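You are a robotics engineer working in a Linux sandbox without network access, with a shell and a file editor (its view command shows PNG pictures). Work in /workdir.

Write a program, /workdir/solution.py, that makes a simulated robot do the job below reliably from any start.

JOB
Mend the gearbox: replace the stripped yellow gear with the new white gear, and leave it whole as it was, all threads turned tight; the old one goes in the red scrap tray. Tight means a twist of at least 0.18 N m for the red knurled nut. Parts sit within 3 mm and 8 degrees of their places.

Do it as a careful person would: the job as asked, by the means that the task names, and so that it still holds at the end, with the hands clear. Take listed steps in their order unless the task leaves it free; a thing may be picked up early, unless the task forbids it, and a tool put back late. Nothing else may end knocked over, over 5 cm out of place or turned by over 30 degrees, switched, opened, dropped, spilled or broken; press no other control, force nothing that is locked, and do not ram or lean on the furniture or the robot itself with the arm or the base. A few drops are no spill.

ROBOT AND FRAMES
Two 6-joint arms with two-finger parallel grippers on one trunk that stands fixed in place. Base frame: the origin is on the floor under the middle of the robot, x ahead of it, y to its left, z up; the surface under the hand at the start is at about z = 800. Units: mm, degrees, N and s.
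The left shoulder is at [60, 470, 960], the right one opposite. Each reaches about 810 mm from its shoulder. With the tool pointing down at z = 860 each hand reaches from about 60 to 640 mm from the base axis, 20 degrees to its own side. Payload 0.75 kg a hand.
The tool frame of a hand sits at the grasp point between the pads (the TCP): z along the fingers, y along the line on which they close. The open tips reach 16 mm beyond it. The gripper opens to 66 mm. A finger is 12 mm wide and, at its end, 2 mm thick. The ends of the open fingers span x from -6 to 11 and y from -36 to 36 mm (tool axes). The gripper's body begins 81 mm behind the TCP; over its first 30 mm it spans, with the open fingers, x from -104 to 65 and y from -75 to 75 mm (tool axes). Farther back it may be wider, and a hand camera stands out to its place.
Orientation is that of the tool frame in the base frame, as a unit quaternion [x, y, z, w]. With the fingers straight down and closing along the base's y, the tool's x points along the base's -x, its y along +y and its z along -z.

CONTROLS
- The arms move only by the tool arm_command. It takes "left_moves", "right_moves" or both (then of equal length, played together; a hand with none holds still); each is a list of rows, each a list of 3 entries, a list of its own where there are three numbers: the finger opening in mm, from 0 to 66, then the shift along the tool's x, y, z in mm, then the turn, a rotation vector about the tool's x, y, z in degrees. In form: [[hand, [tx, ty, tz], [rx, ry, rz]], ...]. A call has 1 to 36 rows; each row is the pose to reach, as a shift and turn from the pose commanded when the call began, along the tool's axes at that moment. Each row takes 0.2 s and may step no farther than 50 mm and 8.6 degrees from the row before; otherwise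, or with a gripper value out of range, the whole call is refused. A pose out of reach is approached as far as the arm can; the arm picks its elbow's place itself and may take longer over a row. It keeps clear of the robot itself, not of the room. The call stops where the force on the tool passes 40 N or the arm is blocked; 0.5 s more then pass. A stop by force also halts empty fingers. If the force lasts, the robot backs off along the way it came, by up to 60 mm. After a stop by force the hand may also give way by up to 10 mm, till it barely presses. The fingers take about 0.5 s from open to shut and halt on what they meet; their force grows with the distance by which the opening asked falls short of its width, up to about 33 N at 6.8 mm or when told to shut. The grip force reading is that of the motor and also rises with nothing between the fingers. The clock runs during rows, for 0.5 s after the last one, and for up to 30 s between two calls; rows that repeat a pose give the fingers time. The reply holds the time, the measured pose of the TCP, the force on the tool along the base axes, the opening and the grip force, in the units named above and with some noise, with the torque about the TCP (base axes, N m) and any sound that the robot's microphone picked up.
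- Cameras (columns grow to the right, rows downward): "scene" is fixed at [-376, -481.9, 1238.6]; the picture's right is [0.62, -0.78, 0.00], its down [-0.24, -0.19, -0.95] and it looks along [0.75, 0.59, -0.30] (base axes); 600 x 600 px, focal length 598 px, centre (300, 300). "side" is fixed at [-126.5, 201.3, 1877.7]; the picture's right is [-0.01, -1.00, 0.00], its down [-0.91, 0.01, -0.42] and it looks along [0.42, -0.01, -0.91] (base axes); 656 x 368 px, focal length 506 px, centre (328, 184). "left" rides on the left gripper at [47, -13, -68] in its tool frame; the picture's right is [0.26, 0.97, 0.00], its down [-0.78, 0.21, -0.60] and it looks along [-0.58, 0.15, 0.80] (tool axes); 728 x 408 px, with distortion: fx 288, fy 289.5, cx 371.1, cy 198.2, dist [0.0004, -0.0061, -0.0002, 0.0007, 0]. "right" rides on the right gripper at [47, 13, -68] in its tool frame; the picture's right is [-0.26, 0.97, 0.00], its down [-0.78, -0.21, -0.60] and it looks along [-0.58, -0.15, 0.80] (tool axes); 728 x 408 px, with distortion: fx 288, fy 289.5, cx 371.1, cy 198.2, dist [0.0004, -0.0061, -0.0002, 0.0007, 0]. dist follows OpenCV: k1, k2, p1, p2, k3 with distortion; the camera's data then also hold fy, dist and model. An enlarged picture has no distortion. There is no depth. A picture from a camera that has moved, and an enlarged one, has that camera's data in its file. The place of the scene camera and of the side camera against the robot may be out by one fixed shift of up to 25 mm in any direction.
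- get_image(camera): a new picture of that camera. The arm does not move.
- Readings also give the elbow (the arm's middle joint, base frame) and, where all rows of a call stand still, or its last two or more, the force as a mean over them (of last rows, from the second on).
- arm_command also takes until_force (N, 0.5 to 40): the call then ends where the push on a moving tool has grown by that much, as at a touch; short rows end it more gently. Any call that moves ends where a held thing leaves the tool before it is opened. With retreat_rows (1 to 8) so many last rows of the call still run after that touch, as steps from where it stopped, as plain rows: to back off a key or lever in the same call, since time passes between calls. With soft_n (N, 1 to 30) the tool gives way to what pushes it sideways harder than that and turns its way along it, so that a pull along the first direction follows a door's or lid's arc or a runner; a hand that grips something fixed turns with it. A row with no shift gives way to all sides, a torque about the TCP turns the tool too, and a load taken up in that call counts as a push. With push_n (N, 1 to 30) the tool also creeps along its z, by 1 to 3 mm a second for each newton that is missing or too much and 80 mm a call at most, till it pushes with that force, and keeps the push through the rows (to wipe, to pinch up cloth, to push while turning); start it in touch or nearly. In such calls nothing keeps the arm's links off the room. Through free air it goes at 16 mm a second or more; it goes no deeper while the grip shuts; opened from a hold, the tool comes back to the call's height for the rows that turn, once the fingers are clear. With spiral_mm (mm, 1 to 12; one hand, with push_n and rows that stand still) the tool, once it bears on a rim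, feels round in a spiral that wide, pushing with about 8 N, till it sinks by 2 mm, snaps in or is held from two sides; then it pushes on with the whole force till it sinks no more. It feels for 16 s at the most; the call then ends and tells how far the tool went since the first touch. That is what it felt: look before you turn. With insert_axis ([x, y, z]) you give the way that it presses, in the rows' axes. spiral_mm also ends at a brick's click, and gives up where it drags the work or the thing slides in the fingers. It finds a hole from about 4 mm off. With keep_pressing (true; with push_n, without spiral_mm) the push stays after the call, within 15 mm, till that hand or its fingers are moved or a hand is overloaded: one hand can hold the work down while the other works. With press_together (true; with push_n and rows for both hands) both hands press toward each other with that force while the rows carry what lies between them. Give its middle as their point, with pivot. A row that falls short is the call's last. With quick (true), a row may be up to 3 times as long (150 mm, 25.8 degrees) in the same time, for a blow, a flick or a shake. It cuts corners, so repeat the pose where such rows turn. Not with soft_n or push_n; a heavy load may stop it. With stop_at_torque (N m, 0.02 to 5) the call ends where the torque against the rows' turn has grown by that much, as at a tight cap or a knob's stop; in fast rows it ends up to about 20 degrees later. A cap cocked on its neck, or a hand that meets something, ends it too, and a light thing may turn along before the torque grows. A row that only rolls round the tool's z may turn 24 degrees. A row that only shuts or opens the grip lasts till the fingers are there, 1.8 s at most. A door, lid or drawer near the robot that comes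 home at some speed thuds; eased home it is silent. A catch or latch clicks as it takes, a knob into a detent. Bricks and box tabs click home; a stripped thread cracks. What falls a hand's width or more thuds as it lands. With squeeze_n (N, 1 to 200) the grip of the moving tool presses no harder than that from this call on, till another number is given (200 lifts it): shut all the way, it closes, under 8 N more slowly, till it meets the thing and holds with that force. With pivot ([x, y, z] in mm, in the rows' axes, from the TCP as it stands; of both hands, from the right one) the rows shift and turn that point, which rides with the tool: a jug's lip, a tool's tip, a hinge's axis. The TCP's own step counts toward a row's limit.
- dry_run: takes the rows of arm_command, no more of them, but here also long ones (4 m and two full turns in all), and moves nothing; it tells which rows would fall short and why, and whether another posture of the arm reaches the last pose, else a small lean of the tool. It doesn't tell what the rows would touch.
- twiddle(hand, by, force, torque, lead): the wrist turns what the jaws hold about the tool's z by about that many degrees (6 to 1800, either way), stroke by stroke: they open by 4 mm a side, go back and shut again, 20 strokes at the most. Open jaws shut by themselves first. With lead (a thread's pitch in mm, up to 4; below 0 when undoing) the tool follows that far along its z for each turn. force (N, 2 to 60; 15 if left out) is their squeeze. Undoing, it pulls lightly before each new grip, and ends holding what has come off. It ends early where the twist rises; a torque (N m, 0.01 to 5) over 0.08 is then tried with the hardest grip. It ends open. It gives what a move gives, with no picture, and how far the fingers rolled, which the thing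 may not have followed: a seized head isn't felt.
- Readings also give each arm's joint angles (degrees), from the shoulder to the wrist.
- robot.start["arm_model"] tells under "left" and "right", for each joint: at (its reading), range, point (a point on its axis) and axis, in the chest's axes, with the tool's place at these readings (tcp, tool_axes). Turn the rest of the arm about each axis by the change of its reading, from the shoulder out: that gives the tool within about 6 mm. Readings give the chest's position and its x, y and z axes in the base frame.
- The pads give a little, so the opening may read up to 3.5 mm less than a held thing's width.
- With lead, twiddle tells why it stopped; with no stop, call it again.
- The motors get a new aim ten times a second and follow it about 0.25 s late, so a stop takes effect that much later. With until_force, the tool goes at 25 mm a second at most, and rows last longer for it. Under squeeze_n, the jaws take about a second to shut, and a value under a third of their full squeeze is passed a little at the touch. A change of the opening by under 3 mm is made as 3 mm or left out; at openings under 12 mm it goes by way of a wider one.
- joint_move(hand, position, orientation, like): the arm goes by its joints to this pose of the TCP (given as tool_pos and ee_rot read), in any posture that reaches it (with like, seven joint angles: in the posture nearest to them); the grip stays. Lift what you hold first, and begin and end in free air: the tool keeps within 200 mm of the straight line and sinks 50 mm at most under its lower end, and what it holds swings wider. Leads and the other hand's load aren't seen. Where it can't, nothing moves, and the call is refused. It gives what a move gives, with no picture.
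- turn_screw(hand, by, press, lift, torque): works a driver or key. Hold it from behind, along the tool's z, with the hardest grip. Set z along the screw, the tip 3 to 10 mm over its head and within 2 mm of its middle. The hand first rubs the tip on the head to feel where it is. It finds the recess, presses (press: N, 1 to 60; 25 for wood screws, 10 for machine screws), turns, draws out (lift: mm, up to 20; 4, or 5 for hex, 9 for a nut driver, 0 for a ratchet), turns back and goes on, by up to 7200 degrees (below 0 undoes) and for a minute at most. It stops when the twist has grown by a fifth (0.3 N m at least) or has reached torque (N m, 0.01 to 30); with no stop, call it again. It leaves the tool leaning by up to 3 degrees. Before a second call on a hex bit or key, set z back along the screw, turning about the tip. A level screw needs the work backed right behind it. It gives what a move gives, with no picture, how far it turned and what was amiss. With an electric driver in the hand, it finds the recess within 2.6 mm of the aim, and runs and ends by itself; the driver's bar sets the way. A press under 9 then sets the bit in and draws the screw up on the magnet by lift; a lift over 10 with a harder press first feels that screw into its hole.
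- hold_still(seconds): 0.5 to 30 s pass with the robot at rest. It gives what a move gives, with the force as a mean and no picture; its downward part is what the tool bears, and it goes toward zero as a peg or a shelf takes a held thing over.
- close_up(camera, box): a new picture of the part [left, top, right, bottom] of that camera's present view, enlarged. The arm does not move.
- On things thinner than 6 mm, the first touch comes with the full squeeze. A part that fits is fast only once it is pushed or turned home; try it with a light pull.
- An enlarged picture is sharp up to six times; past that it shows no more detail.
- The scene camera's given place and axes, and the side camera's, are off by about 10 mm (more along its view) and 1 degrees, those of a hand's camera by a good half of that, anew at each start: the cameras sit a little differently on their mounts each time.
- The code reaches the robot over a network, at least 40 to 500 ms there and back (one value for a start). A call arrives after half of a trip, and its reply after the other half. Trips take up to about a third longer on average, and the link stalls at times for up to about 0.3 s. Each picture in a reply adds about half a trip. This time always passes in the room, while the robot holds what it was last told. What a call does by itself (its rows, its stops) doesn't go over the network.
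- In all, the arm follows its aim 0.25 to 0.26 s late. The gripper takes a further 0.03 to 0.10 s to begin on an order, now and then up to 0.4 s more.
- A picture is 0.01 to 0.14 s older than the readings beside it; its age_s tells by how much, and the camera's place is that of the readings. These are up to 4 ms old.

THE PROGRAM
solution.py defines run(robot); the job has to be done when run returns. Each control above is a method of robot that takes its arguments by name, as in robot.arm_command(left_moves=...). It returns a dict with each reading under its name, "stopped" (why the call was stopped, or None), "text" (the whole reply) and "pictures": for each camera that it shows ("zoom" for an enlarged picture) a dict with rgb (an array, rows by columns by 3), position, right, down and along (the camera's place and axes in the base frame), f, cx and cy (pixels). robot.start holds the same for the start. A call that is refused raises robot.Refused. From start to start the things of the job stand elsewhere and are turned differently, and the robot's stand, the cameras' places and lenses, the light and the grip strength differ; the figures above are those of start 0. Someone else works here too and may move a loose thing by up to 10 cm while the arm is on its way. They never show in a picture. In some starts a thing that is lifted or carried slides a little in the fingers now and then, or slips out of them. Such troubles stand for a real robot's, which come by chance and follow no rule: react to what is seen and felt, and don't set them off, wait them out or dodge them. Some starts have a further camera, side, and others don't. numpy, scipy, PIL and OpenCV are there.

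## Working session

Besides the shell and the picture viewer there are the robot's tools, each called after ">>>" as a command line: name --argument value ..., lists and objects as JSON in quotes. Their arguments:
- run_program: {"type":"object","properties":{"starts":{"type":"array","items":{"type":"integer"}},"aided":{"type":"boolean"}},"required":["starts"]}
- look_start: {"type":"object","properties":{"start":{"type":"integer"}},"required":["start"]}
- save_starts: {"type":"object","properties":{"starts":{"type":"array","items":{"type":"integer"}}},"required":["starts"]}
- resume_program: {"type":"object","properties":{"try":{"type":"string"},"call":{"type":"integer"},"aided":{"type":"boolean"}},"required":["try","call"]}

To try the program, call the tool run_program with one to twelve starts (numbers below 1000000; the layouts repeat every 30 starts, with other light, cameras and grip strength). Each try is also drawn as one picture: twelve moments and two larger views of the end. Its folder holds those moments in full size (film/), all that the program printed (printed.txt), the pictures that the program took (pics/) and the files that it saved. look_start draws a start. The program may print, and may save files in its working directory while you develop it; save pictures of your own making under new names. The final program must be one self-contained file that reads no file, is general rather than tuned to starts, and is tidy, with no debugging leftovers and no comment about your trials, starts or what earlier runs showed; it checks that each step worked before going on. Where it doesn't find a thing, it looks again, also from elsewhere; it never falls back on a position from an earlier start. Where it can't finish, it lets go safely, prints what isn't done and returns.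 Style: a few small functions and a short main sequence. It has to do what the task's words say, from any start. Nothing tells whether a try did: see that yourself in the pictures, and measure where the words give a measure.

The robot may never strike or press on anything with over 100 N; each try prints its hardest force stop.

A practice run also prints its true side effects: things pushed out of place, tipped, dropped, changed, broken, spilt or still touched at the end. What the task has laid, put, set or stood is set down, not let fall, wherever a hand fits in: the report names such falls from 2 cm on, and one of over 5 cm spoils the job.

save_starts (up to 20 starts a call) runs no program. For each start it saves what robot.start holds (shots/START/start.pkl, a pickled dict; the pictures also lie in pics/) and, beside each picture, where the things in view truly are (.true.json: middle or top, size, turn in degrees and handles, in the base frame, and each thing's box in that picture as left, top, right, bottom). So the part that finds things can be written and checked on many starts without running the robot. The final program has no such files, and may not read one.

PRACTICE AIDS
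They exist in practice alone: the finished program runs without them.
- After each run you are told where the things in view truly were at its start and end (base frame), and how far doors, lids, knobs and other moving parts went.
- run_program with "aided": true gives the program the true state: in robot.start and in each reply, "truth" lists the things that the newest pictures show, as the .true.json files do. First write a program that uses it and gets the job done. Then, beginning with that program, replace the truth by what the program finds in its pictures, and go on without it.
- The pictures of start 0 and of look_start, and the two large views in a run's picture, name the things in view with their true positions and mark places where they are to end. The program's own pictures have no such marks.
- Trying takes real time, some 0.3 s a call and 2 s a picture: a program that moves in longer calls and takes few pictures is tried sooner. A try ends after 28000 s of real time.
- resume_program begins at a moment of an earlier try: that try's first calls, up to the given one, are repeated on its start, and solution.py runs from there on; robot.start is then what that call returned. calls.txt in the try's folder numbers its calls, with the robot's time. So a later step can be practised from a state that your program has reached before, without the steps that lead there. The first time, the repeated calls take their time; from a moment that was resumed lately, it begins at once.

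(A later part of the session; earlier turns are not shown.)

```bash
cd /workdir && cat src/c_see.py src/d_arm.py
```

```text
# ---------------------------------------------------------------- pictures

WOOD = np.array([0.13, -0.32])      # log(red / green) and log(blue / green); the other tints are relative to it
TINTS = {'wood': (0, 0), 'mat': (-1.0, 0.05), 'grey': (-0.135, 0.25), 'slate': (-0.41, 0.36), 'blue': (-0.56, 0.74),
         'yellow': (0.03, -0.36), 'red': (0.6, 0.08)}
CELL = 2.0
CELLS = np.stack(np.meshgrid(np.arange(130, 670, CELL), np.arange(-700, 700, CELL), indexing='ij'), -1)


class View:
    """One picture with its lens and the camera's pose."""

    def __init__(self, picture, at, wood=WOOD):
        self.at, self.back, self.wood = at, inv(at), wood
        self.focal = np.array([picture['f'], picture.get('fy', picture['f'])])
        self.centre = np.array([picture['cx'], picture['cy']]) - 0.5
        self.dist = np.array(picture.get('dist', np.zeros(5)), float)
        self.rgb = cv2.GaussianBlur(picture['rgb'].astype(np.float32), (0, 0), 0.8)
        self.smooth = np.sqrt(self.rgb + 8)
        self.tint = np.log((self.rgb[..., ::2] + 6) / (self.rgb[..., 1:2] + 6))
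        self.size = np.array(self.rgb.shape[1::-1])
        self.clear = np.pad(np.ones(self.size[::-1] - 6, np.uint8), 3)

    def project(self, points):
        points = apply(self.back, points)
        xy = points[..., :2] / np.maximum(points[..., 2:], 1)
        x, y = np.moveaxis(xy.clip(-2, 2), -1, 0)
        k1, k2, p1, p2, k3 = self.dist
        r = x * x + y * y
        gain = r * (k1 + r * (k2 + r * k3))
        bend = np.stack([x * gain + 2 * p1 * x * y + p2 * (r + 2 * x * x),
                         y * gain + 2 * p2 * x * y + p1 * (r + 2 * y * y)], -1)
        return (xy + bend) * self.focal + self.centre

    def index(self, pixels):
        u, v = np.moveaxis((pixels + 0.5).clip(0, self.size - 1).astype(int), -1, 0)
        return v, u

    def block(self, place, solids):
        """Leave out the part of the picture that some solids cover."""
        for points in solids:
            hull = cv2.convexHull(self.project(apply(place, points)).astype(np.int32))
            cv2.fillConvexPoly(self.clear, hull, 0)
            cv2.polylines(self.clear, [hull], True, 0, 9)
        return self

    def balance(self):
        """The tint of the plywood: the commonest one of its sort on the near part of the bench."""
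        at = self.index(self.project(lattice(np.arange(270, 430, 4), span(250, 4), BOARD_Z)))
        tints, wood = self.tint[at][(self.clear[at] > 0) & (self.rgb[at].max(1) > 90)], WOOD
        for width in (0.1, 0.07, 0.05, 0.05, 0.05, 0.05):
            wood = np.average(tints, 0, np.exp(-0.5 * (norm(tints - wood, axis=1) / width) ** 2) + 1e-12)
        return wood

    def colours(self, points):
        """For each colour, which of the points show it."""
        at = self.index(self.project(points))
        nearest = np.argmin([norm(self.tint[at] - self.wood - tint, axis=-1) for tint in TINTS.values()], 0)
        seen = (self.clear[at] > 0) & (self.rgb[at].max(-1) > 40)
        return {name: seen & (nearest == k) for k, name in enumerate(TINTS)}

    def edges(self, shape, place):
        """The edge points of a shape that show here, their pixels, and the directions across the edge."""
        points, tangents = shape.outline((inv(place) @ self.at)[:3, 3])
        pixels = self.project(apply(place, points))
        along = unit(self.project(apply(place, points + 0.2 * tangents)) - pixels)
        shows = self.clear[self.index(pixels)] > 0
        return points[shows], pixels[shows], along[shows, ::-1] * [1, -1]

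    def match(self, pixels, normals, reach):
        """For each sample, the offset along its normal to the likeliest edge, and that edge's strength."""
        steps = span(np.ceil(reach) + 2, 0.5)
        spots = pixels[:, None] + steps[:, None] * normals[:, None]
        along = normals[:, None, ::-1] * [1, -1]
        before, on, after = (cv2.remap(self.smooth, (spots + k * along).astype(np.float32), None, cv2.INTER_LINEAR,
                                       borderMode=cv2.BORDER_REPLICATE) for k in (-1, 0, 1))
        profile = (before + on + after) / 3
        across = norm(profile[:, 2:] - profile[:, :-2], axis=2)
        aslant = norm(after - before, axis=2)[:, 1:-1] / 2
        peak = (across[:, 1:-1] >= across[:, 2:]) & (across[:, 1:-1] > across[:, :-2])
        strength = (across - aslant).clip(0)[:, 1:-1] * peak * self.clear[self.index(spots[:, 2:-2])]
        best = np.argmax(np.sqrt(strength) * np.exp(-1.5 * (steps[2:-2] / reach) ** 2), 1)
        rows = np.arange(len(best))
        a, b, c = (across[rows, best + k] for k in range(3))
        return steps[best + 2] + 0.25 * (c - a) / np.maximum(2 * b - a - c, 1e-6) * peak[rows, best], strength[rows, best]

    def edge_maps(self, slack):
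        """For eight directions: whether an edge across that direction lies within `slack` pixels."""
        blur = cv2.GaussianBlur(self.smooth, (0, 0), 0.8)
        gx, gy = (cv2.Sobel(blur, cv2.CV_32F, *d) / 8 for d in ((1, 0), (0, 1)))
        xx, yy, xy = ((a * b).sum(2) for a, b in ((gx, gx), (gy, gy), (gx, gy)))
        size, angle = (xx + yy) / (xx + yy + 0.25 ** 2), np.arctan2(2 * xy, xx - yy)
        disc = cv2.getStructuringElement(cv2.MORPH_ELLIPSE, (2 * slack + 1,) * 2)
        maps = [cv2.dilate(size * np.cos(angle - np.float32(k * np.pi / 4)).clip(0) ** 4, disc) for k in range(8)]
        return np.where(self.clear, [cv2.blur(m, (slack + 1, slack + 1)) for m in maps], 0.3)


def search(view, shape, places, shifts, slack=2, keep=6):
    """The few best of all `places` moved by all `shifts`, by the edges under their outline."""
    maps, found = view.edge_maps(slack), []
    for place in places:
        points, _, normals = view.edges(shape, place)
        if len(points) < 20:
            continue
        some = np.linspace(0, len(points) - 1, min(len(points), 200)).astype(int)
        way = np.round(np.arctan2(normals[some, 1], normals[some, 0]) * 8 / np.pi).astype(int) % 8
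        pixels = view.project(apply(place, points[some]) + shifts[:, None])
        weight = 1 / np.sqrt(np.bincount(way)[way] + 5)
        score = maps[(way, *view.index(pixels))] @ weight / weight.sum()
        for _ in range(3):
            best = np.argmax(score)
            found.append((score[best], pose(shifts[best]) @ place))
            score[norm(pixels - pixels[best], axis=2).mean(1) < 2 * slack] = -1
    return [place for _, place in sorted(found, key=lambda f: -f[0])[:keep]]


def fit(views, shape, place, spread):
    """Move a shape till its edges lie on the pictures' edges; returns the share of them found, and its place.

    `spread` tells how far it may shift along its axes and turn about them.
    """
    start, prior = place, np.diag(1.0 / np.square(spread))
    for reach in (6, 4, 3, 2, 1.5):
        rows = []
        for view in views:
            points, pixels, normals = view.edges(shape, place)
            if len(points) < 20:
                return 0.0, place
            gap, strength = view.match(pixels, normals, reach)
            moved = [view.project(apply(place @ pose(d[:3], d[3:]), points)) for d in np.eye(6) * 0.01]
            rows.append(np.c_[np.sum((moved - pixels) * normals, 2).T / 0.01, gap, strength / (strength + 0.15)])
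        rows = np.concatenate(rows)
        slopes, gaps, weights = rows[:, :6], rows[:, 6], rows[:, 7]
        pull, step = prior @ gap_between(np.eye(4), inv(place) @ start), np.zeros(6)
        for scale in np.geomspace(reach, reach / 3, 6):
            w = weights / (1 + ((gaps - slopes @ step) / scale) ** 2) ** 2 * min(1, 150 / len(rows)) / (2 * scale) ** 2
            step = np.linalg.solve(slopes.T * w @ slopes + prior, slopes.T * w @ gaps + pull)
        place = place @ pose(step[:3], step[3:])
    return np.mean((np.abs(gaps - slopes @ step) < 1.0) & (weights > 0.3)), place


def find(views, shape, places, shifts, spread, slack=2):
    """The share of edges found and the place of the best fit near any of `places` moved by any of `shifts`."""
    fits = [fit(views, shape, place, spread) for place in search(views[0], shape, places, shifts, slack)]
    return max(fits, key=lambda f: f[0], default=(0.0, places[0]))


def ground_plan(views, z):
    """For each colour, the cells at height z that show it in any view."""
    seen = [view.colours(np.dstack([CELLS, np.full(CELLS.shape[:2], z)])) for view in views]
    return {name: np.any([s[name] for s in seen], 0) for name in TINTS}


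def beyond(kind, points):
    """How far points (in a thing's frame) lie outside its footprint."""
    x, y, _ = kind.size
    return norm(points[..., :2], axis=-1) - x if kind.pitch else (np.abs(points[..., :2]) - [x, y]).max(-1)


def colour_spots(views, kind, z, near=None, radius=0.0):
    """Places at height z where a thing's colour fills its footprint and ends there, best first."""
    plan = ground_plan(views, z + kind.size[2])
    own = plan[kind.colour].astype(np.float32)
    ground = (plan['wood'] | plan['mat']) * (1 - own)
    steps = span(np.hypot(*kind.size[:2]) + 16, CELL)
    yaws = [0] if kind.pitch else np.arange(0, 180, 200 / max(kind.size[0], 40))
    best, turn = np.zeros(own.shape), np.zeros(own.shape)
    for yaw in yaws:
        out = beyond(kind, apply(spin(-yaw), lattice(steps, steps, 0))).reshape(len(steps), -1)
        inner, ring = out < 0, (out > 4) & (out < 14)
        score = (cv2.filter2D(own - 0.5 * ground, -1, inner / inner.sum())
                 + cv2.filter2D(0.3 * ground - own, -1, ring / ring.sum()))
        best, turn = np.maximum(best, score), np.where(score > best, yaw, turn)
    if near is not None:
        best[norm(CELLS - near[:2, 3], axis=2) > radius] = 0
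    spots = []
    while best.max() > 0.3 and len(spots) < 3:
        at = np.unravel_index(np.argmax(best), best.shape)
        spots.append((best[at], flat(*CELLS[at], z, turn[at])))
        best[norm(CELLS - CELLS[at], axis=2) < 1.5 * kind.size[0]] = 0
    return spots


# ---------------------------------------------------------------- arms

JOINTS = [0, 1, 3, 4, 5, 6]
PLAY = np.array([0.25, 0.65, 0.37, 0.08, 0.17, 0.18])      # how far a joint's aim must lead it before it moves
WRIST, STRETCH = 200.0, 602.0       # from the tool back to the wrist; the most from shoulder to wrist
TRAVEL_Z, SWEEP = 938.0, 112.0      # the height at which the tool clears all parts; the radius of the turning hand
PITCHES = (10, 28, -6)
Shot = namedtuple('Shot', 'picture read width')


class Chain:
    """An arm's kinematics."""

    def __init__(self, model, chest):
        self.home = np.array(model['at'])[JOINTS]
        self.axes = unit(np.array(model['axis'])[JOINTS])
        self.points = np.array(model['point'])[JOINTS] + chest
        self.tool = from_axes(model['tool_axes'], np.add(model['tcp'], chest))
        self.signs = np.r_[np.ones(5), np.sign(self.axes[5] @ self.tool[:3, 2])]     # the roll counts about the tool's z
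        self.home, self.axes = self.home * self.signs, self.axes * self.signs[:, None]

    def forward(self, q):
        """The tool's pose and how it changes with each joint."""
        m, axes, points = np.eye(4), [], []
        for axis, point, angle in zip(self.axes, self.points, q - self.home):
            axes.append(m[:3, :3] @ axis)
            points.append(apply(m, point))
            m = m @ pose(point, axis * angle) @ pose(-point)
        m = m @ self.tool
        return m, np.c_[np.radians(np.cross(axes, m[:3, 3] - np.array(points))), axes].T

    def inverse(self, goal, q):
        q = np.array(q, float)
        for _ in range(40):
            m, slope = self.forward(q)
            step = np.linalg.solve(slope.T @ slope + 1e-3 * np.eye(6), slope.T @ gap_between(m, goal))
            q += step / max(1, np.abs(step).max() / 15)
            q[2] = max(q[2], 12)
            if np.abs(step).max() < 1e-3:
                break
        return q


class Arm:
    """One arm. Its joints have play and droop, and its hand leans and lies off from what the motors read."""

    def __init__(self, robot, side):
        self.robot, self.side, self.sign, self.opening = robot, side, 1 if side == 'left' else -1, 66.0
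        self.chain = Chain(robot.start['arm_model'][side], robot.start['chest position'])
        self.shoulder = self.chain.points[1]
        self.lean, self.rise, self.droop, self.trust = np.zeros(3), 0.0, np.zeros(6), 0.0
        self.eye, self.wood, self.levelled = None, WOOD, False
        self.load, self.held = None, None       # the part in the fingers and its pose in the tool's frame
        self.note(robot.start)
        self.aim, self.mount = self.q.copy(), inv(self.read) @ camera_pose(robot.start['pictures'][side])

    def note(self, reply):
        turn = Rotation.from_quat(reply[self.side + '_ee_rot']).as_rotvec(degrees=True)
        self.read = pose(reply[self.side + '_tool_pos'], turn)
        self.width, self.twist = reply[self.side + '_grip_width'], -self.read[:3, 2] @ reply[self.side + '_moment']
        q = np.array(reply[self.side + '_joint angles'])[JOINTS] * self.chain.signs
        m, slope = self.chain.forward(q)
        w = 1 / np.repeat([0.1, 0.05], 3) ** 2
        self.q = q + np.linalg.solve(slope.T * w @ slope + np.eye(6) / 0.04 ** 2, slope.T * w @ gap_between(m, self.read))

    def heading(self, m):
        """The direction from the shoulder to the wrist when the tool is at m."""
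        x, y, _ = apply(m, (0, 0, -WRIST)) - self.shoulder
        return np.degrees(np.arctan2(y, x))

    def corrected(self, m, sign=1):
        lean = apply(spin(self.heading(m)), sign * self.lean)
        return pose(m[:3, 3] + (0, 0, sign * self.rise), lean) @ pose(turn=turn_of(m))

    @property
    def tool(self):
        return self.corrected(self.read)

    def level(self, housing):
        """Correct the hand's lean and height by a sight of the housing, which stands level on the board."""
        seen = inv(self.tool) @ housing
        self.lean += apply(spin(-self.heading(self.read)), np.degrees(np.cross(housing[:3, 2], (0, 0, 1))))
        self.rise += BOARD_Z - (self.tool @ seen)[2, 3]
        self.levelled = True
        return self.tool @ seen

    def slack(self, m):
        """How much reach is left with the tool at m."""
        return STRETCH - norm(apply(self.corrected(m, -1), (0, 0, -WRIST)) - self.shoulder)

    def within_reach(self, m):
        while self.slack(m) < 2:
            m = pose(apply(spin(self.heading(m)), (-3, 0, 0))) @ m
        return m

    def command(self, rows, aim, **options):
        """Play rows that leave the joints aiming at `aim`; tells whether they ran to their end."""
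        reply = self.robot.arm_command(**{self.side + '_moves': rows}, **options)
        self.note(reply)
        self.aim = aim
        if reply['stopped'] or np.abs(aim - self.q).max() > 6:
            self.aim, self.trust = self.q.copy(), 0.0
        if self.load and self.width < KINDS[self.load].width - 6:
            lost, self.load = self.load, None
            raise Missing(lost, self.tool @ self.held)
        return not reply['stopped']

    def send(self, aims):
        for k in range(0, len(aims), 36):
            start = inv(self.chain.forward(self.aim)[0])
            rows = [start @ self.chain.forward(q)[0] for q in aims[k:k + 36]]
            if not self.command([[self.opening, m[:3, 3].tolist(), turn_of(m).tolist()] for m in rows], aims[k:k + 36][-1]):
                return False
        return True

    def path_to(self, goal, step):
        """Joint angles along the straight way to a pose, and each step's share of it; long steps ease off at the end."""
        goal, start = self.corrected(goal, -1), self.chain.forward(self.q)[0]
        roll = np.clip(wrap(self.chain.inverse(goal, self.q)[5]), -172, 172) - self.q[5]
        way = gap_between(start, goal @ spin(-roll))
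        n = int(max(1, norm(way[:3]) / step, (norm(way[3:]) + abs(roll)) / 6) + 1)
        path, shares = [self.q], np.r_[np.arange(n), [n - 0.45, n - 0.12] if step > 9 else [], n] / n
        for k in shares[1:]:
            m = pose(start[:3, 3] + k * way[:3], k * way[3:]) @ pose(turn=turn_of(start)) @ spin(k * roll)
            path.append(self.chain.inverse(m, path[-1]))
        return np.array(path), np.diff(shares)

    def move(self, goal, step=25.0, free=True):
        """Go straight to a pose, each joint's aim leading it by its play. Moves in free air measure the droop."""
        path, shares = self.path_to(goal, step)
        lead = PLAY * np.clip(np.diff(path, axis=0) / shares[:, None] / 0.06, -1, 1)
        aims = [path[0] + lead[0], *(path[1:] + lead), *[path[-1] + lead[-1]] * 2, path[-1]]
        done = self.send([q + self.droop for q in aims])
        if done and free:
            self.trust = min(self.trust * np.exp(-np.abs(path[-1] - path[0])[:3].max() / 15) + 1, 3)
            self.droop += (np.abs(self.q - path[0]) > 0.05) * (path[-1] - self.q).clip(-2, 2) / (self.trust + 0.25)
        return done

    def settle(self, goal, within, tries=4):
        for _ in range(tries):
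            if norm(gap_between(self.tool, goal) * [1, 1, 0.7, 0.5, 0.5, 0.5]) > within:
                self.move(goal, 8)

    def travel(self, goal):
        """Up over the things on the bench, across, and down."""
        z = max(TRAVEL_Z, self.tool[2, 3], goal[2, 3])
        ways = [self.tool, goal] if norm(gap_between(self.tool, goal) * [1, 1, 0, 1, 1, 1]) > 15 else []
        for m in [up(z - m[2, 3]) @ m for m in ways] + [goal]:
            m = self.within_reach(m)
            if norm(gap_between(self.tool, m)) > 8 and not any(self.move(m) for _ in range(3)):
                raise Stuck(f'the {self.side} arm is blocked')

    def overview(self, pitch, y=170):
        """A high pose on the arm's own side whose picture's rows run along the bench."""
        return pose((250, self.sign * y, 1070), (0, -pitch, 0)) @ spin(-self.sign * 15) @ DOWN

    def facing(self, place, distance, yaw=0):
        """A pose from which the camera sees a place past the fingers and their load, from as steeply as it can."""
        outward, eye = spin(self.heading(place @ DOWN)), (0.33, -0.65 * self.sign, -1) if self.load else (0.22, 0, -1)
        for swing in range(0, 60, 5):
            m = (pose(place[:3, 3]) @ outward @ pose(turn=(0, -swing, 0)) @ inv(outward) @ spin(yaw) @ DOWN
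                 @ pose(distance * np.array(eye)) @ spin(self.sign * 15) @ pose(-self.eye[:3, 3]))
            if self.slack(m) > 15:
                break
        return m

    def rest(self):
        self.travel(flat(220, self.sign * 380, 1110) @ DOWN)

    def grip(self, opening):
        self.opening = opening
        self.command([[opening, [0, 0, 0], [0, 0, 0]]] * 2, self.aim)

    def hold(self, name, place):
        """Note that the fingers have shut on a part at a place, which centres it between them."""
        held = inv(self.tool) @ place
        self.load, self.held = name, pose((0, -held[1, 3], 0)) @ held

    def release(self):
        name, self.load = self.load, None
        self.grip(KINDS[name].width + 19)
        return self.tool @ self.held

    def roll(self, angle, step=23.0, **options):
        n = int(abs(angle) / step) + 1
        rows = [[self.opening, [0, 0, 0], [0, 0, angle * k / n]] for k in range(1, n + 1)]
        return self.command(rows + rows[-1:] * 3, self.aim + [0, 0, 0, 0, 0, angle], **options)

    def twists(self, count):
        """Roll on in small steps; yields the twist that each one took."""
        for _ in range(count):
            self.roll(4)
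            yield self.twist

    def shot(self, viewpoint=None, box=None):
        """A picture, or an enlarged part of it; the camera's pose in it is the newest reading of the tool's."""
        if viewpoint is not None:
            self.travel(viewpoint)
        if box:
            picture = self.robot.close_up(camera=self.side, box=box)['pictures']['zoom']
        else:
            picture = self.robot.get_image(camera=self.side)['pictures'][self.side]
        self.read = camera_pose(picture) @ inv(self.mount)
        return Shot(picture, self.read, self.width)

    def calibrate(self, shots):
        """Find where the camera truly sits, from the fingers in its pictures, and how it shows the plywood."""
        views = [View(shot.picture, self.mount) for shot in shots]
        shifts = lattice(span(16, 1.4), span(16, 1.4), span(28, 2)) @ self.mount[:3, :3].T
        share, fingers = find(views, finger_edges(self.width), [np.eye(4)], shifts, (8, 8, 8, 1, 1, 1), 3)
        if share < 0.7:
            raise Stuck(f'the {self.side} camera does not show its fingers')
        self.eye = inv(fingers) @ self.mount
        self.wood = self.view(shots[0]).balance()

    def view(self, shot):
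        tool = self.corrected(shot.read)
        view = View(shot.picture, tool @ self.eye, self.wood).block(tool, finger_solids(shot.width))
        view.shot = shot
        return view

    def close_up(self, view, shape, place):
        pixels = view.project(apply(place, shape.edges[:, :3]))
        box = np.r_[(pixels.min(0) - 22).clip(0, view.size - 40), (pixels.max(0) + 22).clip(40, view.size)]
        return self.view(self.shot(box=box.astype(int).tolist()))

    def look(self, viewpoint=None):
        """A picture, with the fingers and what they hold left out; it also shows how that lies in them now."""
        view = self.view(self.shot(viewpoint))
        if self.load:
            kind = KINDS[self.load]
            for half, leans in ((4, [0]), (14, span(18, 6))):
                shifts = lattice(span(half, 1), span(1, 1), span(half, 1)) @ self.tool[:3, :3].T
                guesses = [self.tool @ pose((0, 0, 12), (0, lean, 0)) @ up(-12) @ self.held for lean in leans]
                share, place = measure(self, view, kind, guesses, shifts, 4)
                if share > 0.6:
                    self.held = inv(self.tool) @ place
                    break
            view.block(self.tool @ self.held, kind.shape.solids)
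        return view


def measure(arm, view, kind, guesses, shifts, tilt):
    """Fit a part near some guesses; a round part gets an enlarged picture too, and the nearest yaw that suits its teeth."""
    guess = guesses[len(guesses) // 2]
    view, roll, slack = (arm.close_up(view, kind.shape, guess), tilt, 4) if kind.pitch else (view, 0.2, 2)
    places = [m @ spin(yaw) for m in guesses for yaw in (np.arange(0, kind.pitch, 2.5) if kind.pitch else span(4, 2))]
    share, place = find([view], kind.shape, places, shifts, (6, 6, 6, roll, tilt, 5), slack)
    yaw = yaw_of(inv(guess) @ place)
    return share, place @ spin(wrap(yaw, kind.pitch or 360) - yaw)
```

```bash
cd /workdir && cat src/z_debug.py; cat dev/zz_drop.py; cat dev/replay.py; ls runs | tail -40
```

```text
# ---------------------------------------------------------------- DEBUG (dev builds only)
import pickle, time, traceback
np.set_printoptions(suppress=True, precision=1, linewidth=220)
TRUE_NAMES = {'housing':'gearbox housing','tray':'red scrap tray','white':'white gear','blue':'blue gear','black':'black gear','yellow':'stripped yellow gear','bar':'bridge bar','nut':'red knurled nut'}
DBG = {'calls': [], 'truth': {}, 'depth': 0, 'bench': None, 'hook': None}
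def P(m): return '(%.1f %.1f %.1f y%.1f t%.1f)' % (*m[:3, 3], yaw_of(m), min(tilt_of(m), 180 - tilt_of(m)))
import builtins
def log(*a, short=False):
    line = ' '.join(str(x) for x in ('%3d' % len(DBG['calls']), ' ' * DBG['depth'], *a))
    if DBG['hook']: return DBG.get('quiet') or builtins.print(line)
    open('log.txt', 'a').write(line + '\n')
    if short: builtins.print(line[:110])
def print(*a): log(*a, short=not str(a[0]).startswith('done'))
def true_of(name):
    t = DBG['truth'].get(TRUE_NAMES.get(name))
    return '' if not t else 'T(%d %d %d y%d t%d @%d)' % (*t['centre'][:2], t['foot_top_z'][0], t['yaw'], t['tilt'], t['call'])
class Recorder:
    def __init__(self, robot):
        self.robot, self.start, self.Refused = robot, robot.start, robot.Refused
    def __getattr__(self, name):
        def call(**kw):
            r = getattr(self.robot, name)(**kw)
            DBG['calls'].append((name, kw, {**r, 'pictures': {c: {k: v for k, v in p.items() if k != 'rgb'} for c, p in (r.get('pictures') or {}).items()}}))
            DBG['last'] = r
            for t in r.get('truth') or []: DBG['truth'][t['name']] = {**t, 'call': len(DBG['calls'])}
            if r.get('stopped'): log('STOPPED', str(r['stopped'])[:150], short='torque grew' not in str(r['stopped']))
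            return r
        return call
def traced(owner, name, before=None, after=None):
    f = owner[name] if isinstance(owner, dict) else getattr(owner, name)
    def g(*a, **k):
        if before: log(name, before(*a, **k)); DBG['depth'] += 1
        try: r = f(*a, **k)
        except Missing as e:
            if before: log('MISSING', e.name, [(x.name, x.lineno) for x in traceback.extract_tb(e.__traceback__) if x.name != 'g'][-2:], short=True)
            raise
        finally: DBG['depth'] -= bool(before)
        if after: log(name, '->', after(r, *a, **k))
        return r
    owner.__setitem__(name, g) if isinstance(owner, dict) else setattr(owner, name, g)
G = globals()
def name_of(shape): return next((n for n, k in KINDS.items() if k.shape is shape and n not in ('black', 'yellow')), 'box')
def _found(r, views, shape, places, *a, **k):
    if DBG['hook']: DBG['hook'](views, shape, r)
    return '%s %.2f %s d%s' % (name_of(shape), r[0], P(r[1]), gap_between(places[len(places) // 2], r[1])[:3])
def force(arm):
    r = next(c[2] for c in DBG['calls'][::-1] if c[0] == 'arm_command')
    return 'F%s M%.2f w%.1f' % (np.array(r[arm.side + '_wrist_force']), arm.twist, arm.width)
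traced(G, 'find', after=_found)
_spots = colour_spots
def colour_spots(views, kind, z, near=None, radius=0):
    r = _spots(views, kind, z, near, radius)
    if radius != 600: log('spots', kind.colour, *['%.2f%s' % (s, np.int32([*m[:2, 3], yaw_of(m)])) for s, m in r])
    return r
traced(G, 'candidates', after=lambda r, b, name, v: name + ' ' + ' '.join('%.2f%s' % (s, np.int32([*m[:2, 3], yaw_of(m)])) for s, m in r[:5]))
traced(G, 'hunt', lambda b, name, *a: name, lambda r, b, name, *a: P(b.place(name)) + true_of(name))
traced(G, 'survey', after=lambda r, b: 'board %s ends %s' % (P(b.board), b.ends) + ''.join(' %s %s%s' % (n, P(m), true_of(n)) for n, m in b.loose.items()))
traced(G, 'take', lambda b, arm, name, tool: '%s %s tool %s %s' % (name, arm.side, P(tool), true_of(name)), lambda r, b, arm, name, tool: force(arm))
traced(G, 'reach_round', after=lambda r, b, arm, name, tool: 'part %s tool %s %s' % (P(b.place(name)), P(arm.tool), true_of(name)))
traced(G, 'set_down', lambda b, arm, goal: '%s %s %s' % (arm.load, goal.what, P(goal.place)))
traced(G, 'slip_on', lambda b, arm, goal: arm.load)
traced(G, 'check_mounted', after=lambda r, b, arm, name, tool: '%s %.1f %s %s' % (name, r, true_of(name), true_of('housing')))
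traced(G, 'feel_past', lambda arm, seat, tip: DBG.update(seat=seat) or 'off %s' % gap_between(seat, arm.tool @ arm.held), lambda r, *a: DBG.update(seat=None) or r)
traced(Arm, 'level', after=lambda r, arm, h: '%s lean %s rise %.1f' % (arm.side, arm.lean, arm.rise))
traced(G, 'grip_nut', after=lambda r, b, arm, roll: 'nut %s off %s %s' % (P(b.place('nut')), gap_between(b.place('nut') @ NUT_GRIP, arm.tool)[:3], true_of('nut')))
traced(G, 'lift_nut', lambda b, arm: true_of('nut'), lambda r, b, arm: '%s %s %s' % (r, true_of('nut'), true_of('housing')))
traced(G, 'align', after=lambda r, b, arm: '%s yaw %.1f housing %s %s' % (arm.side, arm.lean[2], P(b.place('housing')), true_of('housing')))
traced(G, 'look_at', after=lambda r, b, arm, name, spot: '%s %s %s %s' % (name, r, P(b.loose.get(name, spot)), true_of(name)))
traced(G, 'tighten', lambda b: '', lambda r, b: r)
traced(G, 'unscrew', lambda b: '', lambda r, b: r)
traced(Arm, 'release', after=lambda r, arm: P(r))
_move, _roll, _look = Arm.move, Arm.roll, Arm.look
def move(arm, goal, step=25.0, free=True):
    q0 = arm.q.copy(); p = arm.path_to(goal, step)[0]; r = _move(arm, goal, step, free); e = gap_between(arm.tool, goal)
    DBG.setdefault('moves', []).append((arm.side, q0, p[-2], p[-1], arm.q.copy(), arm.droop.copy(), len(p), free, e))
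    if DBG.get('seat') is not None: log('touch', gap_between(DBG['seat'], arm.tool @ arm.held), force(arm))
    elif not free or norm(e[:3]) > 10: log('move err', -e, force(arm), 'slack %.0f' % arm.slack(goal))
    return r
def roll(arm, angle, step=23.0, **o):
    r = _roll(arm, angle, step, **o)
    if angle == 4: log('twist %.2f j5 %.1f w%.1f' % (arm.twist, arm.q[5], arm.width))
    if arm.opening == 0 and abs(angle) > 5: log('roll %.0f j5 %.1f' % (angle, arm.q[5]), P(arm.tool), force(arm))
    return r
def look(arm, *a):
    h = arm.held; r = _look(arm, *a)
    if arm.load: log('held', arm.load, P(arm.held), 'change', gap_between(h, arm.held))
    return r
Arm.move, Arm.roll, Arm.look = move, roll, look
_run = run
def run(robot):
    t0 = time.time()
    try: _run(Recorder(robot))
    finally:
        print('calls', len(DBG['calls']), 'pictures', sum(c[0] != 'arm_command' for c in DBG['calls']), 'real %.0f s' % (time.time() - t0), 'cpu %.0f' % time.process_time())
        if not DBG['hook']: pickle.dump(({k: v for k, v in robot.start.items() if k != 'pictures'}, DBG['calls'], DBG.get('moves')), open('record.pkl', 'wb'))


# ---------------------------------------------------------------- DEV: let parts fall on purpose
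_command, _hold = Arm.command, Arm.hold
DROP = {'rng': None, 'rows': None, 'n': 0}
def hold(arm, name, place):
    _hold(arm, name, place)
    if DROP['rng'] is None: DROP['rng'] = np.random.default_rng(int(abs(sum(arm.robot.start['left_tool_pos']) * 977 + sum(arm.robot.start['right_tool_pos']) * 131)))
    rng = DROP['rng']
    DROP['rows'] = int(rng.uniform(10, 50)) if rng.random() < 0.4 and DROP['n'] < 3 else None
def command(arm, rows, aim, **o):
    if arm.load and DROP['rows'] is not None and not DBG['hook']:
        if DROP['rows'] < len(rows) - 3:
            j, DROP['rows'] = max(DROP['rows'], 0), None; DROP['n'] += 1
            rows = rows[:j] + [[KINDS[arm.load].width + 12, *r[1:]] for r in rows[j:j + 3]]
            _command(arm, rows + rows[-1:], arm.q.copy()); arm.aim = arm.q.copy()
            log('DROP', arm.load, P(arm.tool @ arm.held), short=True)
            rows, aim = [[0, [0, 0, 0], [0, 0, 0]]] * 3, arm.aim
        else: DROP['rows'] -= len(rows)
    return _command(arm, rows, aim, **o)
Arm.command, Arm.hold = command, hold
"""replay.py RUN START [calls to draw...] : re-run the current src on a recorded run"""
from new import *
import new
def open_run(run,start):
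    d=glob.glob(f'/workdir/runs/{int(run):03d}_start{start}')[0]
    st,calls,moves=pickle.load(open(d+'/record.pkl','rb'))
    fs=[f for f in sorted(glob.glob(d+'/pics/*.png'),key=lambda f:int(os.path.basename(f).split('_')[0])) if '/000_' not in f]
    ps=[p for c in calls for p in c[2]['pictures'].values()]; assert len(fs)==len(ps),(len(fs),len(ps))
    for f,p in zip(fs,ps): p['file']=f
    st['pictures']={c:json.load(open(d+'/pics/000_%s.json'%c)) for c in ('left','right')}
    return d,st,calls,moves
class Fake:
    class Refused(Exception): pass
    def __init__(s,run,start,upto=9999):
        s.d,s.start,s.calls,_=open_run(run,start); s.k=0; s.upto=upto
    def __getattr__(s,name):
        def call(**kw):
            if s.k>=min(len(s.calls),s.upto) or s.calls[s.k][0]!=name: raise EOFError('diverged at %d'%s.k)
            r=s.calls[s.k][2]; s.k+=1
            for c,p in r['pictures'].items():
                p['rgb']=cv2.imread(p['file'])[...,::-1].copy()
            return r
        return call
def overlay(view,shape,place,s=1):
    im=(view.shot.picture['rgb'] if hasattr(view,'shot') else np.uint8(view.rgb))[...,::-1].copy(); im[view.clear==0]=im[view.clear==0]*.6+40
    im=cv2.resize(im,None,fx=s,fy=s,interpolation=cv2.INTER_CUBIC)
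    p,px,n=view.edges(shape,place)
    if len(p):
        g,st=view.match(px,n,1.5)
        for u,gg,ss in zip(px,g,st): cv2.circle(im,tuple(np.round(((u+.5)*s-.5)*8).astype(int).tolist()),7,(0,255,0) if abs(gg)<1 and ss>.065 else (255,0,255),-1,cv2.LINE_AA,3)
    return im
def replay(run,start,hook=None,upto=9999,quiet=False,src='/workdir/src'):
    G=dict()
    for f in sorted(glob.glob(src+'/*.py')): exec(compile(open(f).read(),f,'exec'),G)
    fake=Fake(run,start,upto); G['DBG']['hook']=lambda *a:hook and hook(fake.k,G,*a)
    G['DBG']['quiet']=quiet
    try: G['run'](fake)
    except EOFError as e: print(e)
    return G
if __name__=='__main__':
    want=[int(a) for a in sys.argv[3:]]; ims=[]
    def hook(k,G,views,shape,r):
        if k in want:
            for v in views:
                im=overlay(v,shape,r[1]); cv2.putText(im,'%d %.2f'%(k,r[0]),(5,400),0,.6,(0,255,255),2); ims.append(im)
    replay(sys.argv[1],sys.argv[2],hook,max(want) if want else 9999,quiet=bool(want))
    if ims: mont(ims,2)
026_start74
026_start76
026_start78
026_start83
027_start100
027_start103
027_start105
027_start107
027_start109
027_start111
027_start117
027_start90
027_start92
027_start95
027_start97
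027_start99
028_start121
028_start122
028_start123
028_start124
028_start126
028_start128
028_start131
028_start132
028_start134
028_start136
028_start140
028_start142
029_start138
029_start141
029_start143
029_start144
029_start145
029_start146
029_start148
029_start149
029_start150
029_start165
029_start166
029_start170
```

```bash
cd /workdir && grep -n "take nut" runs/029_start170/log.txt; tail -70 runs/029_start170/log.txt | head -62 | cut -c1-170
```

```text
221:279  take nut left tool (318.6 204.9 830.6 y-151.3 t5.0) 
416   find -> nut 0.24 (451.7 23.6 800.8 y-87.7 t0.3) d[ 1.7  1.6 -8.2]
416   look_at -> nut False (395.5 8.5 809.0 y-93.4 t0.0) 
419   candidates -> nut 0.73[ 358 -148    0] 0.71[ 360 -224    0] 0.70[ 450 -146    0]
422   spots red 0.63[ 408 -148    0] 0.62[ 360 -150    0] 0.55[ 386 -150    0]
423   find -> nut 0.20 (409.4 -152.1 803.7 y-84.9 t1.3) d[ 1.4 -4.1 -5.3]
424   find -> nut 0.24 (359.1 -149.8 805.7 y-88.6 t0.3) d[-0.9  0.2 -3.3]
425   find -> nut 0.12 (392.7 -151.7 815.2 y-87.3 t0.3) d[ 6.7 -1.7  6.2]
425   look_at -> nut False (395.5 8.5 809.0 y-93.4 t0.0) 
427   spots red 0.67[ 360 -226    0] 0.58[ 398 -226    0] 0.52[ 360 -188    0]
428   find -> nut 0.23 (361.2 -225.1 802.4 y-85.9 t0.6) d[ 1.2  0.9 -6.6]
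429   find -> nut 0.13 (399.2 -221.3 817.4 y-87.0 t0.5) d[1.2 4.7 8.4]
430   find -> nut 0.17 (361.4 -186.1 799.8 y-82.1 t0.2) d[ 1.4  1.9 -9.2]
430   look_at -> nut False (395.5 8.5 809.0 y-93.4 t0.0) 
433   candidates -> nut 0.69[ 448 -146    0] 0.68[ 450 -220    0] 0.63[ 360 -148    0]
436   spots red 0.70[ 426 -150    0] 0.65[ 448 -150    0] 0.52[ 448 -182    0]
437   find -> nut 0.19 (420.9 -152.5 817.7 y-80.8 t1.2) d[-5.1 -2.5  8.7]
438   find -> nut 0.17 (447.3 -149.0 803.0 y-83.9 t0.1) d[-0.7  1.  -6. ]
439   find -> nut 0.12 (441.3 -187.3 818.1 y-90.7 t0.6) d[-6.7 -5.3  9.1]
439   look_at -> nut False (395.5 8.5 809.0 y-93.4 t0.0) 
441   spots red 0.69[ 448 -224    0] 0.63[ 426 -226    0] 0.52[ 448 -190    0]
442   find -> nut 0.16 (448.9 -225.9 800.4 y-82.8 t0.4) d[ 0.9 -1.9 -8.6]
443   find -> nut 0.18 (420.2 -221.7 817.3 y-88.1 t0.4) d[-5.8  4.3  8.3]
444   find -> nut 0.14 (443.7 -192.9 816.6 y-83.4 t0.3) d[-4.3 -2.9  7.6]
444   look_at -> nut False (395.5 8.5 809.0 y-93.4 t0.0) 
447   candidates -> nut 0.74[ 358 -148    0] 0.73[ 362 -224    0] 0.69[ 448 -146    0]
450   spots red 0.65[ 360 -150    0] 0.62[ 402 -148    0] 0.51[ 362 -190    0]
451   find -> nut 0.21 (358.8 -150.1 806.4 y-87.3 t0.4) d[-1.2 -0.1 -2.6]
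452   find -> nut 0.18 (407.4 -151.7 808.7 y-85.1 t1.0) d[ 5.4 -3.7 -0.3]
453   find -> nut 0.15 (360.1 -191.9 800.1 y-89.0 t0.2) d[-1.9 -1.9 -8.9]
453   look_at -> nut False (395.5 8.5 809.0 y-93.4 t0.0) 
455   spots red 0.67[ 360 -224    0] 0.56[ 406 -224    0] 0.52[ 362 -192    0]
456   find -> nut 0.25 (361.2 -225.2 800.2 y-90.2 t0.7) d[ 1.2 -1.2 -8.8]
457   find -> nut 0.15 (400.1 -221.6 818.4 y-94.7 t0.1) d[-5.9  2.4  9.4]
458   find -> nut 0.15 (360.7 -187.0 801.8 y-94.1 t0.6) d[-1.3  5.  -7.2]
458   look_at -> nut False (395.5 8.5 809.0 y-93.4 t0.0) 
461   candidates -> nut 0.77[ 360 -144    0] 0.77[ 454 -146    0] 0.71[ 366 -224    0]
464   spots red 0.68[ 360 -150    0] 0.61[ 408 -150    0] 0.55[ 386 -150    0]
465   find -> nut 0.22 (358.9 -150.0 806.0 y-88.3 t0.3) d[-1.1  0.  -3. ]
466   find -> nut 0.18 (410.6 -152.0 804.4 y-91.3 t1.2) d[ 2.6 -2.  -4.6]
467   find -> nut 0.12 (392.1 -151.7 805.0 y-80.9 t0.9) d[ 6.1 -1.7 -4. ]
467   look_at -> nut False (395.5 8.5 809.0 y-93.4 t0.0) 
469   spots red 0.72[ 448 -148    0] 0.66[ 428 -152    0] 0.53[ 448 -182    0]
470   find -> nut 0.17 (446.3 -151.5 798.3 y-90.6 t0.7) d[ -1.7  -3.5 -10.7]
471   find -> nut 0.19 (422.7 -153.6 817.7 y-88.8 t0.3) d[-5.3 -1.6  8.7]
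472   find -> nut 0.11 (441.9 -187.7 817.3 y-90.8 t0.6) d[-6.1 -5.7  8.3]
472   look_at -> nut False (395.5 8.5 809.0 y-93.4 t0.0) 
475   candidates -> nut 0.69[ 360 -146    0] 0.67[ 456 -224    0] 0.66[ 368 -228    0]
478   spots red 0.68[ 360 -150    0] 0.61[ 404 -148    0] 0.54[ 382 -148    0]
479   find -> nut 0.21 (364.2 -152.5 799.6 y-88.7 t1.0) d[ 4.2 -2.5 -9.4]
480   find -> nut 0.19 (410.1 -151.6 808.2 y-83.6 t0.3) d[ 6.1 -3.6 -0.8]
481   find -> nut 0.12 (387.8 -150.2 818.1 y-82.5 t0.1) d[ 5.8 -2.2  9.1]
481   look_at -> nut False (395.5 8.5 809.0 y-93.4 t0.0) 
483   spots red 0.71[ 450 -224    0] 0.58[ 430 -220    0] 0.51[ 450 -190    0]
484   find -> nut 0.14 (448.8 -225.6 799.6 y-83.2 t0.6) d[-1.2 -1.6 -9.4]
485   find -> nut 0.13 (423.7 -224.9 811.5 y-93.1 t1.0) d[-6.3 -4.9  2.5]
486   find -> nut 0.12 (444.2 -192.8 816.1 y-90.0 t0.8) d[-5.8 -2.8  7.1]
486   look_at -> nut False (395.5 8.5 809.0 y-93.4 t0.0) 
489   candidates -> nut 0.71[ 364 -194    0] 0.69[ 364 -228    0] 0.64[ 358 -148    0]
492   spots red 0.65[ 362 -226    0] 0.60[ 360 -150    0] 0.52[ 404 -224    0]
493   find -> nut 0.24 (362.2 -227.6 799.4 y-89.1 t0.7) d[ 0.2 -1.6 -9.6]
494   find -> nut 0.18 (360.0 -148.2 806.1 y-80.6 t0.6) d[-0.   1.8 -2.9]
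495   find -> nut 0.12 (403.4 -220.1 818.0 y-82.6 t0.3) d[-0.6  3.9  9. ]
```

```bash
cd /workdir && grep -h "held nut" runs/02[6-9]_*/log.txt | awk '{print $4,$5,$6,$7,$8}' | sort -k3 -n | awk 'NR%6==0' | head -50; echo; grep -h "held nut" runs/02[6-9]_*/log.txt | awk '{print $4,$5,$6,$7,$8}' | sort -k3 -n | tail -8
```

```text
(-0.7 0.1 20.5 y-60.6 t0.7)
(-1.4 0.1 20.7 y29.6 t0.8)
(0.1 0.1 21.0 y-14.7 t0.4)
(1.0 -0.0 21.1 y121.9 t0.7)
(0.3 -0.2 21.2 y89.9 t0.3)
(0.3 -0.1 21.3 y109.9 t0.3)
(-0.8 -0.1 21.4 y-1.1 t0.5)
(0.0 -0.1 21.5 y59.9 t0.3)
(-0.1 0.0 21.7 y1.7 t0.1)
(0.3 -0.3 21.7 y60.3 t0.8)
(-0.5 -0.1 21.8 y120.2 t0.3)
(-0.3 -0.4 21.9 y120.1 t0.7)
(0.2 -0.0 22.0 y1.5 t0.4)
(-1.1 0.4 22.1 y24.2 t0.3)
(-0.5 0.2 22.2 y12.5 t0.4)
(0.5 -0.0 22.2 y119.8 t0.7)
(-0.5 -0.1 22.4 y106.2 t0.3)
(-0.3 0.2 22.5 y16.5 t0.3)
(-0.3 -0.2 22.6 y122.1 t0.7)
(-0.1 -0.1 22.7 y144.3 t0.3)
(-0.1 0.2 22.9 y22.4 t0.6)
(-0.2 -0.3 23.3 y119.9 t0.2)
(1.7 -0.1 28.0 y59.7 t0.8)

(0.9 -0.1 23.2 y120.3 t0.4)
(-0.2 -0.3 23.3 y119.9 t0.2)
(-0.2 -0.3 23.3 y120.0 t0.2)
(0.2 -0.1 23.7 y-88.5 t6.8)
(0.9 0.1 24.3 y58.2 t1.5)
(1.2 0.1 24.3 y119.9 t0.9)
(2.3 0.1 27.9 y58.3 t8.8)
(1.7 -0.1 28.0 y59.7 t0.8)
```

```bash
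cd /workdir && awk '$1>=276 && $1<=322' runs/029_start170/log.txt | cut -c1-170 | head -70
```

```text
276   release -> (396.7 5.5 881.0 y-93.8 t0.7)
279   find -> box 0.90 (395.3 6.6 807.6 y-93.7 t0.7) d[-0.4  0.  -1.4]
279   level -> left lean [-2.4 -1.3  2.2] rise 1.6
279   find -> bar 0.98 (394.8 8.4 881.3 y-93.6 t0.2) d[-0.   0.2  0.3]
279   check_mounted -> bar 0.3  
279  done: refit the bar
279  take nut left tool (318.6 204.9 830.6 y-151.3 t5.0) 
282   spots red 1.28[322 208   0]
283   find -> nut 0.95 (320.4 206.8 811.1 y164.3 t0.6) d[-1.6 -1.2  1.9]
285   spots red 1.28[322 206   0]
286   find -> nut 0.93 (320.4 205.5 810.5 y163.8 t0.5) d[-1.6 -0.5 -0.5]
288   reach_round -> part (320.4 205.5 810.5 y148.8 t0.0) tool (319.6 204.7 832.1 y-151.3 t4.9) 
290   move err [-0.4  0.2 -0.3 -0.   0.1 -0.1] F[ 0.1  1.4 -1. ] M-0.02 w25.2 slack 217
290  take -> F[ 0.1  1.4 -1. ] M-0.02 w25.2
290  slip_on nut
294   find -> nut 0.96 (395.6 10.4 908.1 y27.9 t4.2) d[ 0.2  1.1 -6.3]
294   held nut (2.3 0.1 27.9 y58.3 t8.8) change [ 1.6  0.1  6.2 -0.5  3.9 -1.7]
294   find -> box 0.91 (395.2 8.7 809.5 y-93.6 t0.3) d[0.4 0.5 0.5]
294   level -> left lean [-2.7 -1.4  2.2] rise 1.1
297   feel_past off [-0.7  0.2  4.   0.1  0.2  0. ]
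298    touch [ 1.5 -0.3 -0.1 -0.1 -0.4  0.3] F[ 3.  -3.5  0.7] M-0.03 w25.2
298   feel_past -> True
299   move err [ 0.3  0.4  5.  -0.2 -0.2  0.1] F[-2.4  3.9 -0.7] M0.00 w25.2 slack 26
300   release -> (397.0 6.8 898.0 y26.5 t0.7)
302   find -> box 0.91 (394.0 7.1 807.0 y-93.9 t0.5) d[-0.9 -1.  -2. ]
302   level -> left lean [-2.3 -1.3  2.2] rise 3.1
303   find -> nut 0.13 (392.3 10.5 902.2 y-83.3 t0.2) d[-2.3  2.5 12.2]
305   find -> box 0.88 (395.0 8.4 810.0 y-93.4 t0.2) d[0.4 0.3 1. ]
305   level -> left lean [-2.  -1.3  2.2] rise 2.1
306   find -> nut 0.14 (397.2 8.7 886.7 y-94.0 t0.3) d[ 1.6  0.1 -3.3]
306   MISSING nut [('slip_on', 1108), ('check_mounted', 1001)]
306  hunt nut
309   candidates -> nut 0.72[ 368 -142    0] 0.67[ 436 -140    0] 0.61[ 410 -140    0]
312   spots red 0.75[ 364 -148    0] 0.63[ 410 -146    0] 0.58[ 370 -186    0]
313   find -> nut 0.16 (361.0 -144.4 818.5 y-82.7 t0.3) d[-3.   3.6  9.5]
314   find -> nut 0.16 (406.6 -151.7 819.8 y-80.8 t0.2) d[-3.4 -5.7 10.8]
315   find -> nut 0.14 (364.3 -191.9 816.9 y-81.3 t0.3) d[-5.7 -5.9  7.9]
315   look_at -> nut False (395.5 8.5 809.0 y-93.4 t0.0) 
317   spots red 0.81[ 416 -144    0] 0.63[ 450 -146    0] 0.45[ 456 -184    0]
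318   find -> nut 0.16 (409.7 -144.2 813.6 y-87.5 t0.7) d[-6.3 -0.2  4.6]
319   find -> nut 0.18 (444.0 -142.5 819.0 y-92.6 t0.4) d[-6.   3.5 10. ]
319   look_at -> nut False (395.5 8.5 809.0 y-93.4 t0.0) 
322   candidates -> nut 0.74[ 412 -140    0] 0.66[ 458 -224    0] 0.64[458  22   0]
```

```bash
cd /workdir && cat dev/sl.py; grep -H "MISSING" runs/02[1-9]_*/log.txt | grep -v "MISSING None" | grep "command" | cut -c1-150
```

```text
import pickle,glob,sys,numpy as np
np.set_printoptions(suppress=True,precision=1,linewidth=200)
for f in sorted(glob.glob('/workdir/runs/02[0-9]_*/record.pkl')+glob.glob('/workdir/runs/03[0-9]_*/record.pkl')):
    s0,calls,moves=pickle.load(open(f,'rb'))
    for k,(n,kw,r) in enumerate(calls):
        if r.get('stopped') and 'left the tool' in str(r['stopped']):
            side='left' if 'left_moves' in kw else 'right'
            g=max(j for j in range(k) if calls[j][0]=='arm_command' and side+'_moves' in calls[j][1] and calls[j][1][side+'_moves'][-1][0]!=0)+1
            print(f.split('/')[3],k+1,side,r['stopped'][:18],'rows',len(kw[side+'_moves']),'grip call',g+1,'dt %.1f'%(r['t']-calls[g][2]['t']),'w0',calls[g][2][side+'_grip_width'],'from',calls[g][2][side+'_tool_pos'],'at',r[side+'_tool_pos'])
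runs/021_start1/log.txt:170   MISSING yellow [('send', 555), ('command', 548)]
runs/021_start3/log.txt:130   MISSING blue [('send', 555), ('command', 548)]
runs/021_start6/log.txt:264   MISSING yellow [('send', 555), ('command', 548)]
runs/023_start22/log.txt:114   MISSING bar [('send', 555), ('command', 548)]
runs/026_start55/log.txt:111   MISSING nut [('command', 1384), ('command', 550)]
runs/026_start55/log.txt:154   MISSING nut [('command', 1384), ('command', 550)]
runs/026_start55/log.txt:175   MISSING nut [('command', 1384), ('command', 550)]
runs/026_start60/log.txt:126   MISSING bar [('command', 1384), ('command', 550)]
runs/026_start62/log.txt: 96   MISSING nut [('command', 1384), ('command', 550)]
runs/026_start62/log.txt:112   MISSING nut [('command', 1384), ('command', 550)]
runs/026_start62/log.txt:219   MISSING white [('command', 1384), ('command', 550)]
runs/026_start66/log.txt:158   MISSING yellow [('command', 1384), ('command', 550)]
runs/026_start69/log.txt:119   MISSING bar [('command', 1384), ('command', 550)]
runs/026_start69/log.txt:208   MISSING white [('command', 1384), ('command', 550)]
runs/026_start69/log.txt:325   MISSING nut [('command', 1384), ('command', 550)]
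runs/026_start71/log.txt: 97   MISSING nut [('command', 1384), ('command', 550)]
runs/026_start74/log.txt:144   MISSING blue [('command', 1384), ('command', 550)]
runs/026_start74/log.txt:288   MISSING bar [('command', 1384), ('command', 550)]
runs/026_start76/log.txt:163   MISSING yellow [('command', 1384), ('command', 550)]
runs/026_start78/log.txt:125   MISSING bar [('command', 1384), ('command', 550)]
runs/026_start78/log.txt:174   MISSING blue [('command', 1384), ('command', 550)]
runs/026_start78/log.txt:247   MISSING white [('command', 1384), ('command', 550)]
runs/026_start83/log.txt:108   MISSING nut [('command', 1384), ('command', 550)]
runs/026_start83/log.txt:162   MISSING blue [('command', 1384), ('command', 550)]
runs/026_start83/log.txt:231   MISSING white [('command', 1384), ('command', 550)]
runs/029_start144/log.txt:324   MISSING bar [('send', 562), ('command', 555)]
runs/029_start149/log.txt:125   MISSING bar [('send', 562), ('command', 555)]
runs/029_start150/log.txt:240   MISSING bar [('send', 562), ('command', 555)]
runs/029_start170/log.txt:141   MISSING blue [('send', 562), ('command', 555)]
```

```bash
cd /workdir && for f in runs/02[4-9]_*/log.txt; do awk -v f=$f '/slip_on nut/{on=1} on&&/move err/{e=$0} on&&/touch/{t=$0} on&&/release/{print f, t, "|", e; on=0}' $f; done | sed 's/runs\///; s/\/log.txt//; s/  */ /g; s/\[ /[/g' | awk '{printf "%s touch z %s  err z ", $1, $6; for(i=1;i<=NF;i++) if($i=="err") printf "%s %s %s\n", $(i+1), $(i+2), $(i+3)}' | sort -k9 -n | awk '{print}' | tail -40
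```

```text
024_start10 touch z -3.1  err z [0. 0.2 2.9
024_start8 touch z -3.  err z [-0.3 -0. 2.9
025_start20 touch z -0.3  err z [-0.4 0.4 2.9
025_start41 touch z -2.  err z [-0.1 -0.2 2.9
026_start62 touch z -2.  err z [-0.4 -0.4 2.9
026_start78 touch z -2.2  err z [-0.2 -0.2 2.9
027_start109 touch z -2.  err z [0.4 0.4 2.9
027_start97 touch z -2.  err z [-0.4 -0.4 2.9
028_start121 touch z -2.1  err z [0.2 0.1 2.9
028_start142 touch z -2.1  err z [-0.2 -0.4 2.9
029_start138 touch z -2.2  err z [-0.6 -0.1 2.9
025_start54 touch z -2.1  err z [0.6 0.1 3.
028_start132 touch z -2.  err z [0.1 0.1 3.
024_start13 touch z -2.8  err z [0.4 -0.3 3.1
024_start4 touch z -2.8  err z [-0.1 0. 3.1
025_start42 touch z -1.9  err z [0.2 -0.1 3.1
026_start69 touch z -0.2  err z [-0.2 0.8 3.1
026_start74 touch z -0.5  err z [0.8 0.6 3.1
027_start105 touch z -1.9  err z [0.1 0.1 3.1
027_start117 touch z -1.9  err z [0.2 -0.1 3.1
028_start128 touch z -1.9  err z [0.1 0.2 3.1
028_start140 touch z -1.9  err z [-0.4 0.3 3.1
029_start143 touch z -1.9  err z [0.2 0.4 3.1
027_start95 touch z -1.8  err z [0.3 0.6 3.2
028_start134 touch z -1.8  err z [-0.1 0.2 3.2
029_start141 touch z -1.8  err z [-0.6 -0.2 3.2
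029_start150 touch z -1.7  err z [0.6 -0.2 3.2
024_start25 touch z -2.6  err z [-0.1 0.4 3.3
027_start111 touch z -1.6  err z [0. -0.1 3.3
028_start131 touch z -1.7  err z [-0.5 -0.2 3.3
029_start145 touch z -1.7  err z [0.6 -0.7 3.3
029_start146 touch z -1.8  err z [-0.5 -0. 3.3
029_start165 touch z -1.6  err z [0.3 -0.3 3.3
027_start107 touch z -1.6  err z [0.2 0.3 3.4
029_start148 touch z -1.6  err z [0.6 0. 3.4
026_start76 touch z -1.2  err z [0.7 -0.7 3.7
027_start90 touch z -1.3  err z [0.2 0.3 3.7
028_start124 touch z -1.1  err z [0.5 0.5 4.
025_start33 touch z -0.6  err z [0.3 -0.4 4.4
029_start170 touch z -0.1  err z [0.3 0.4 5.
```

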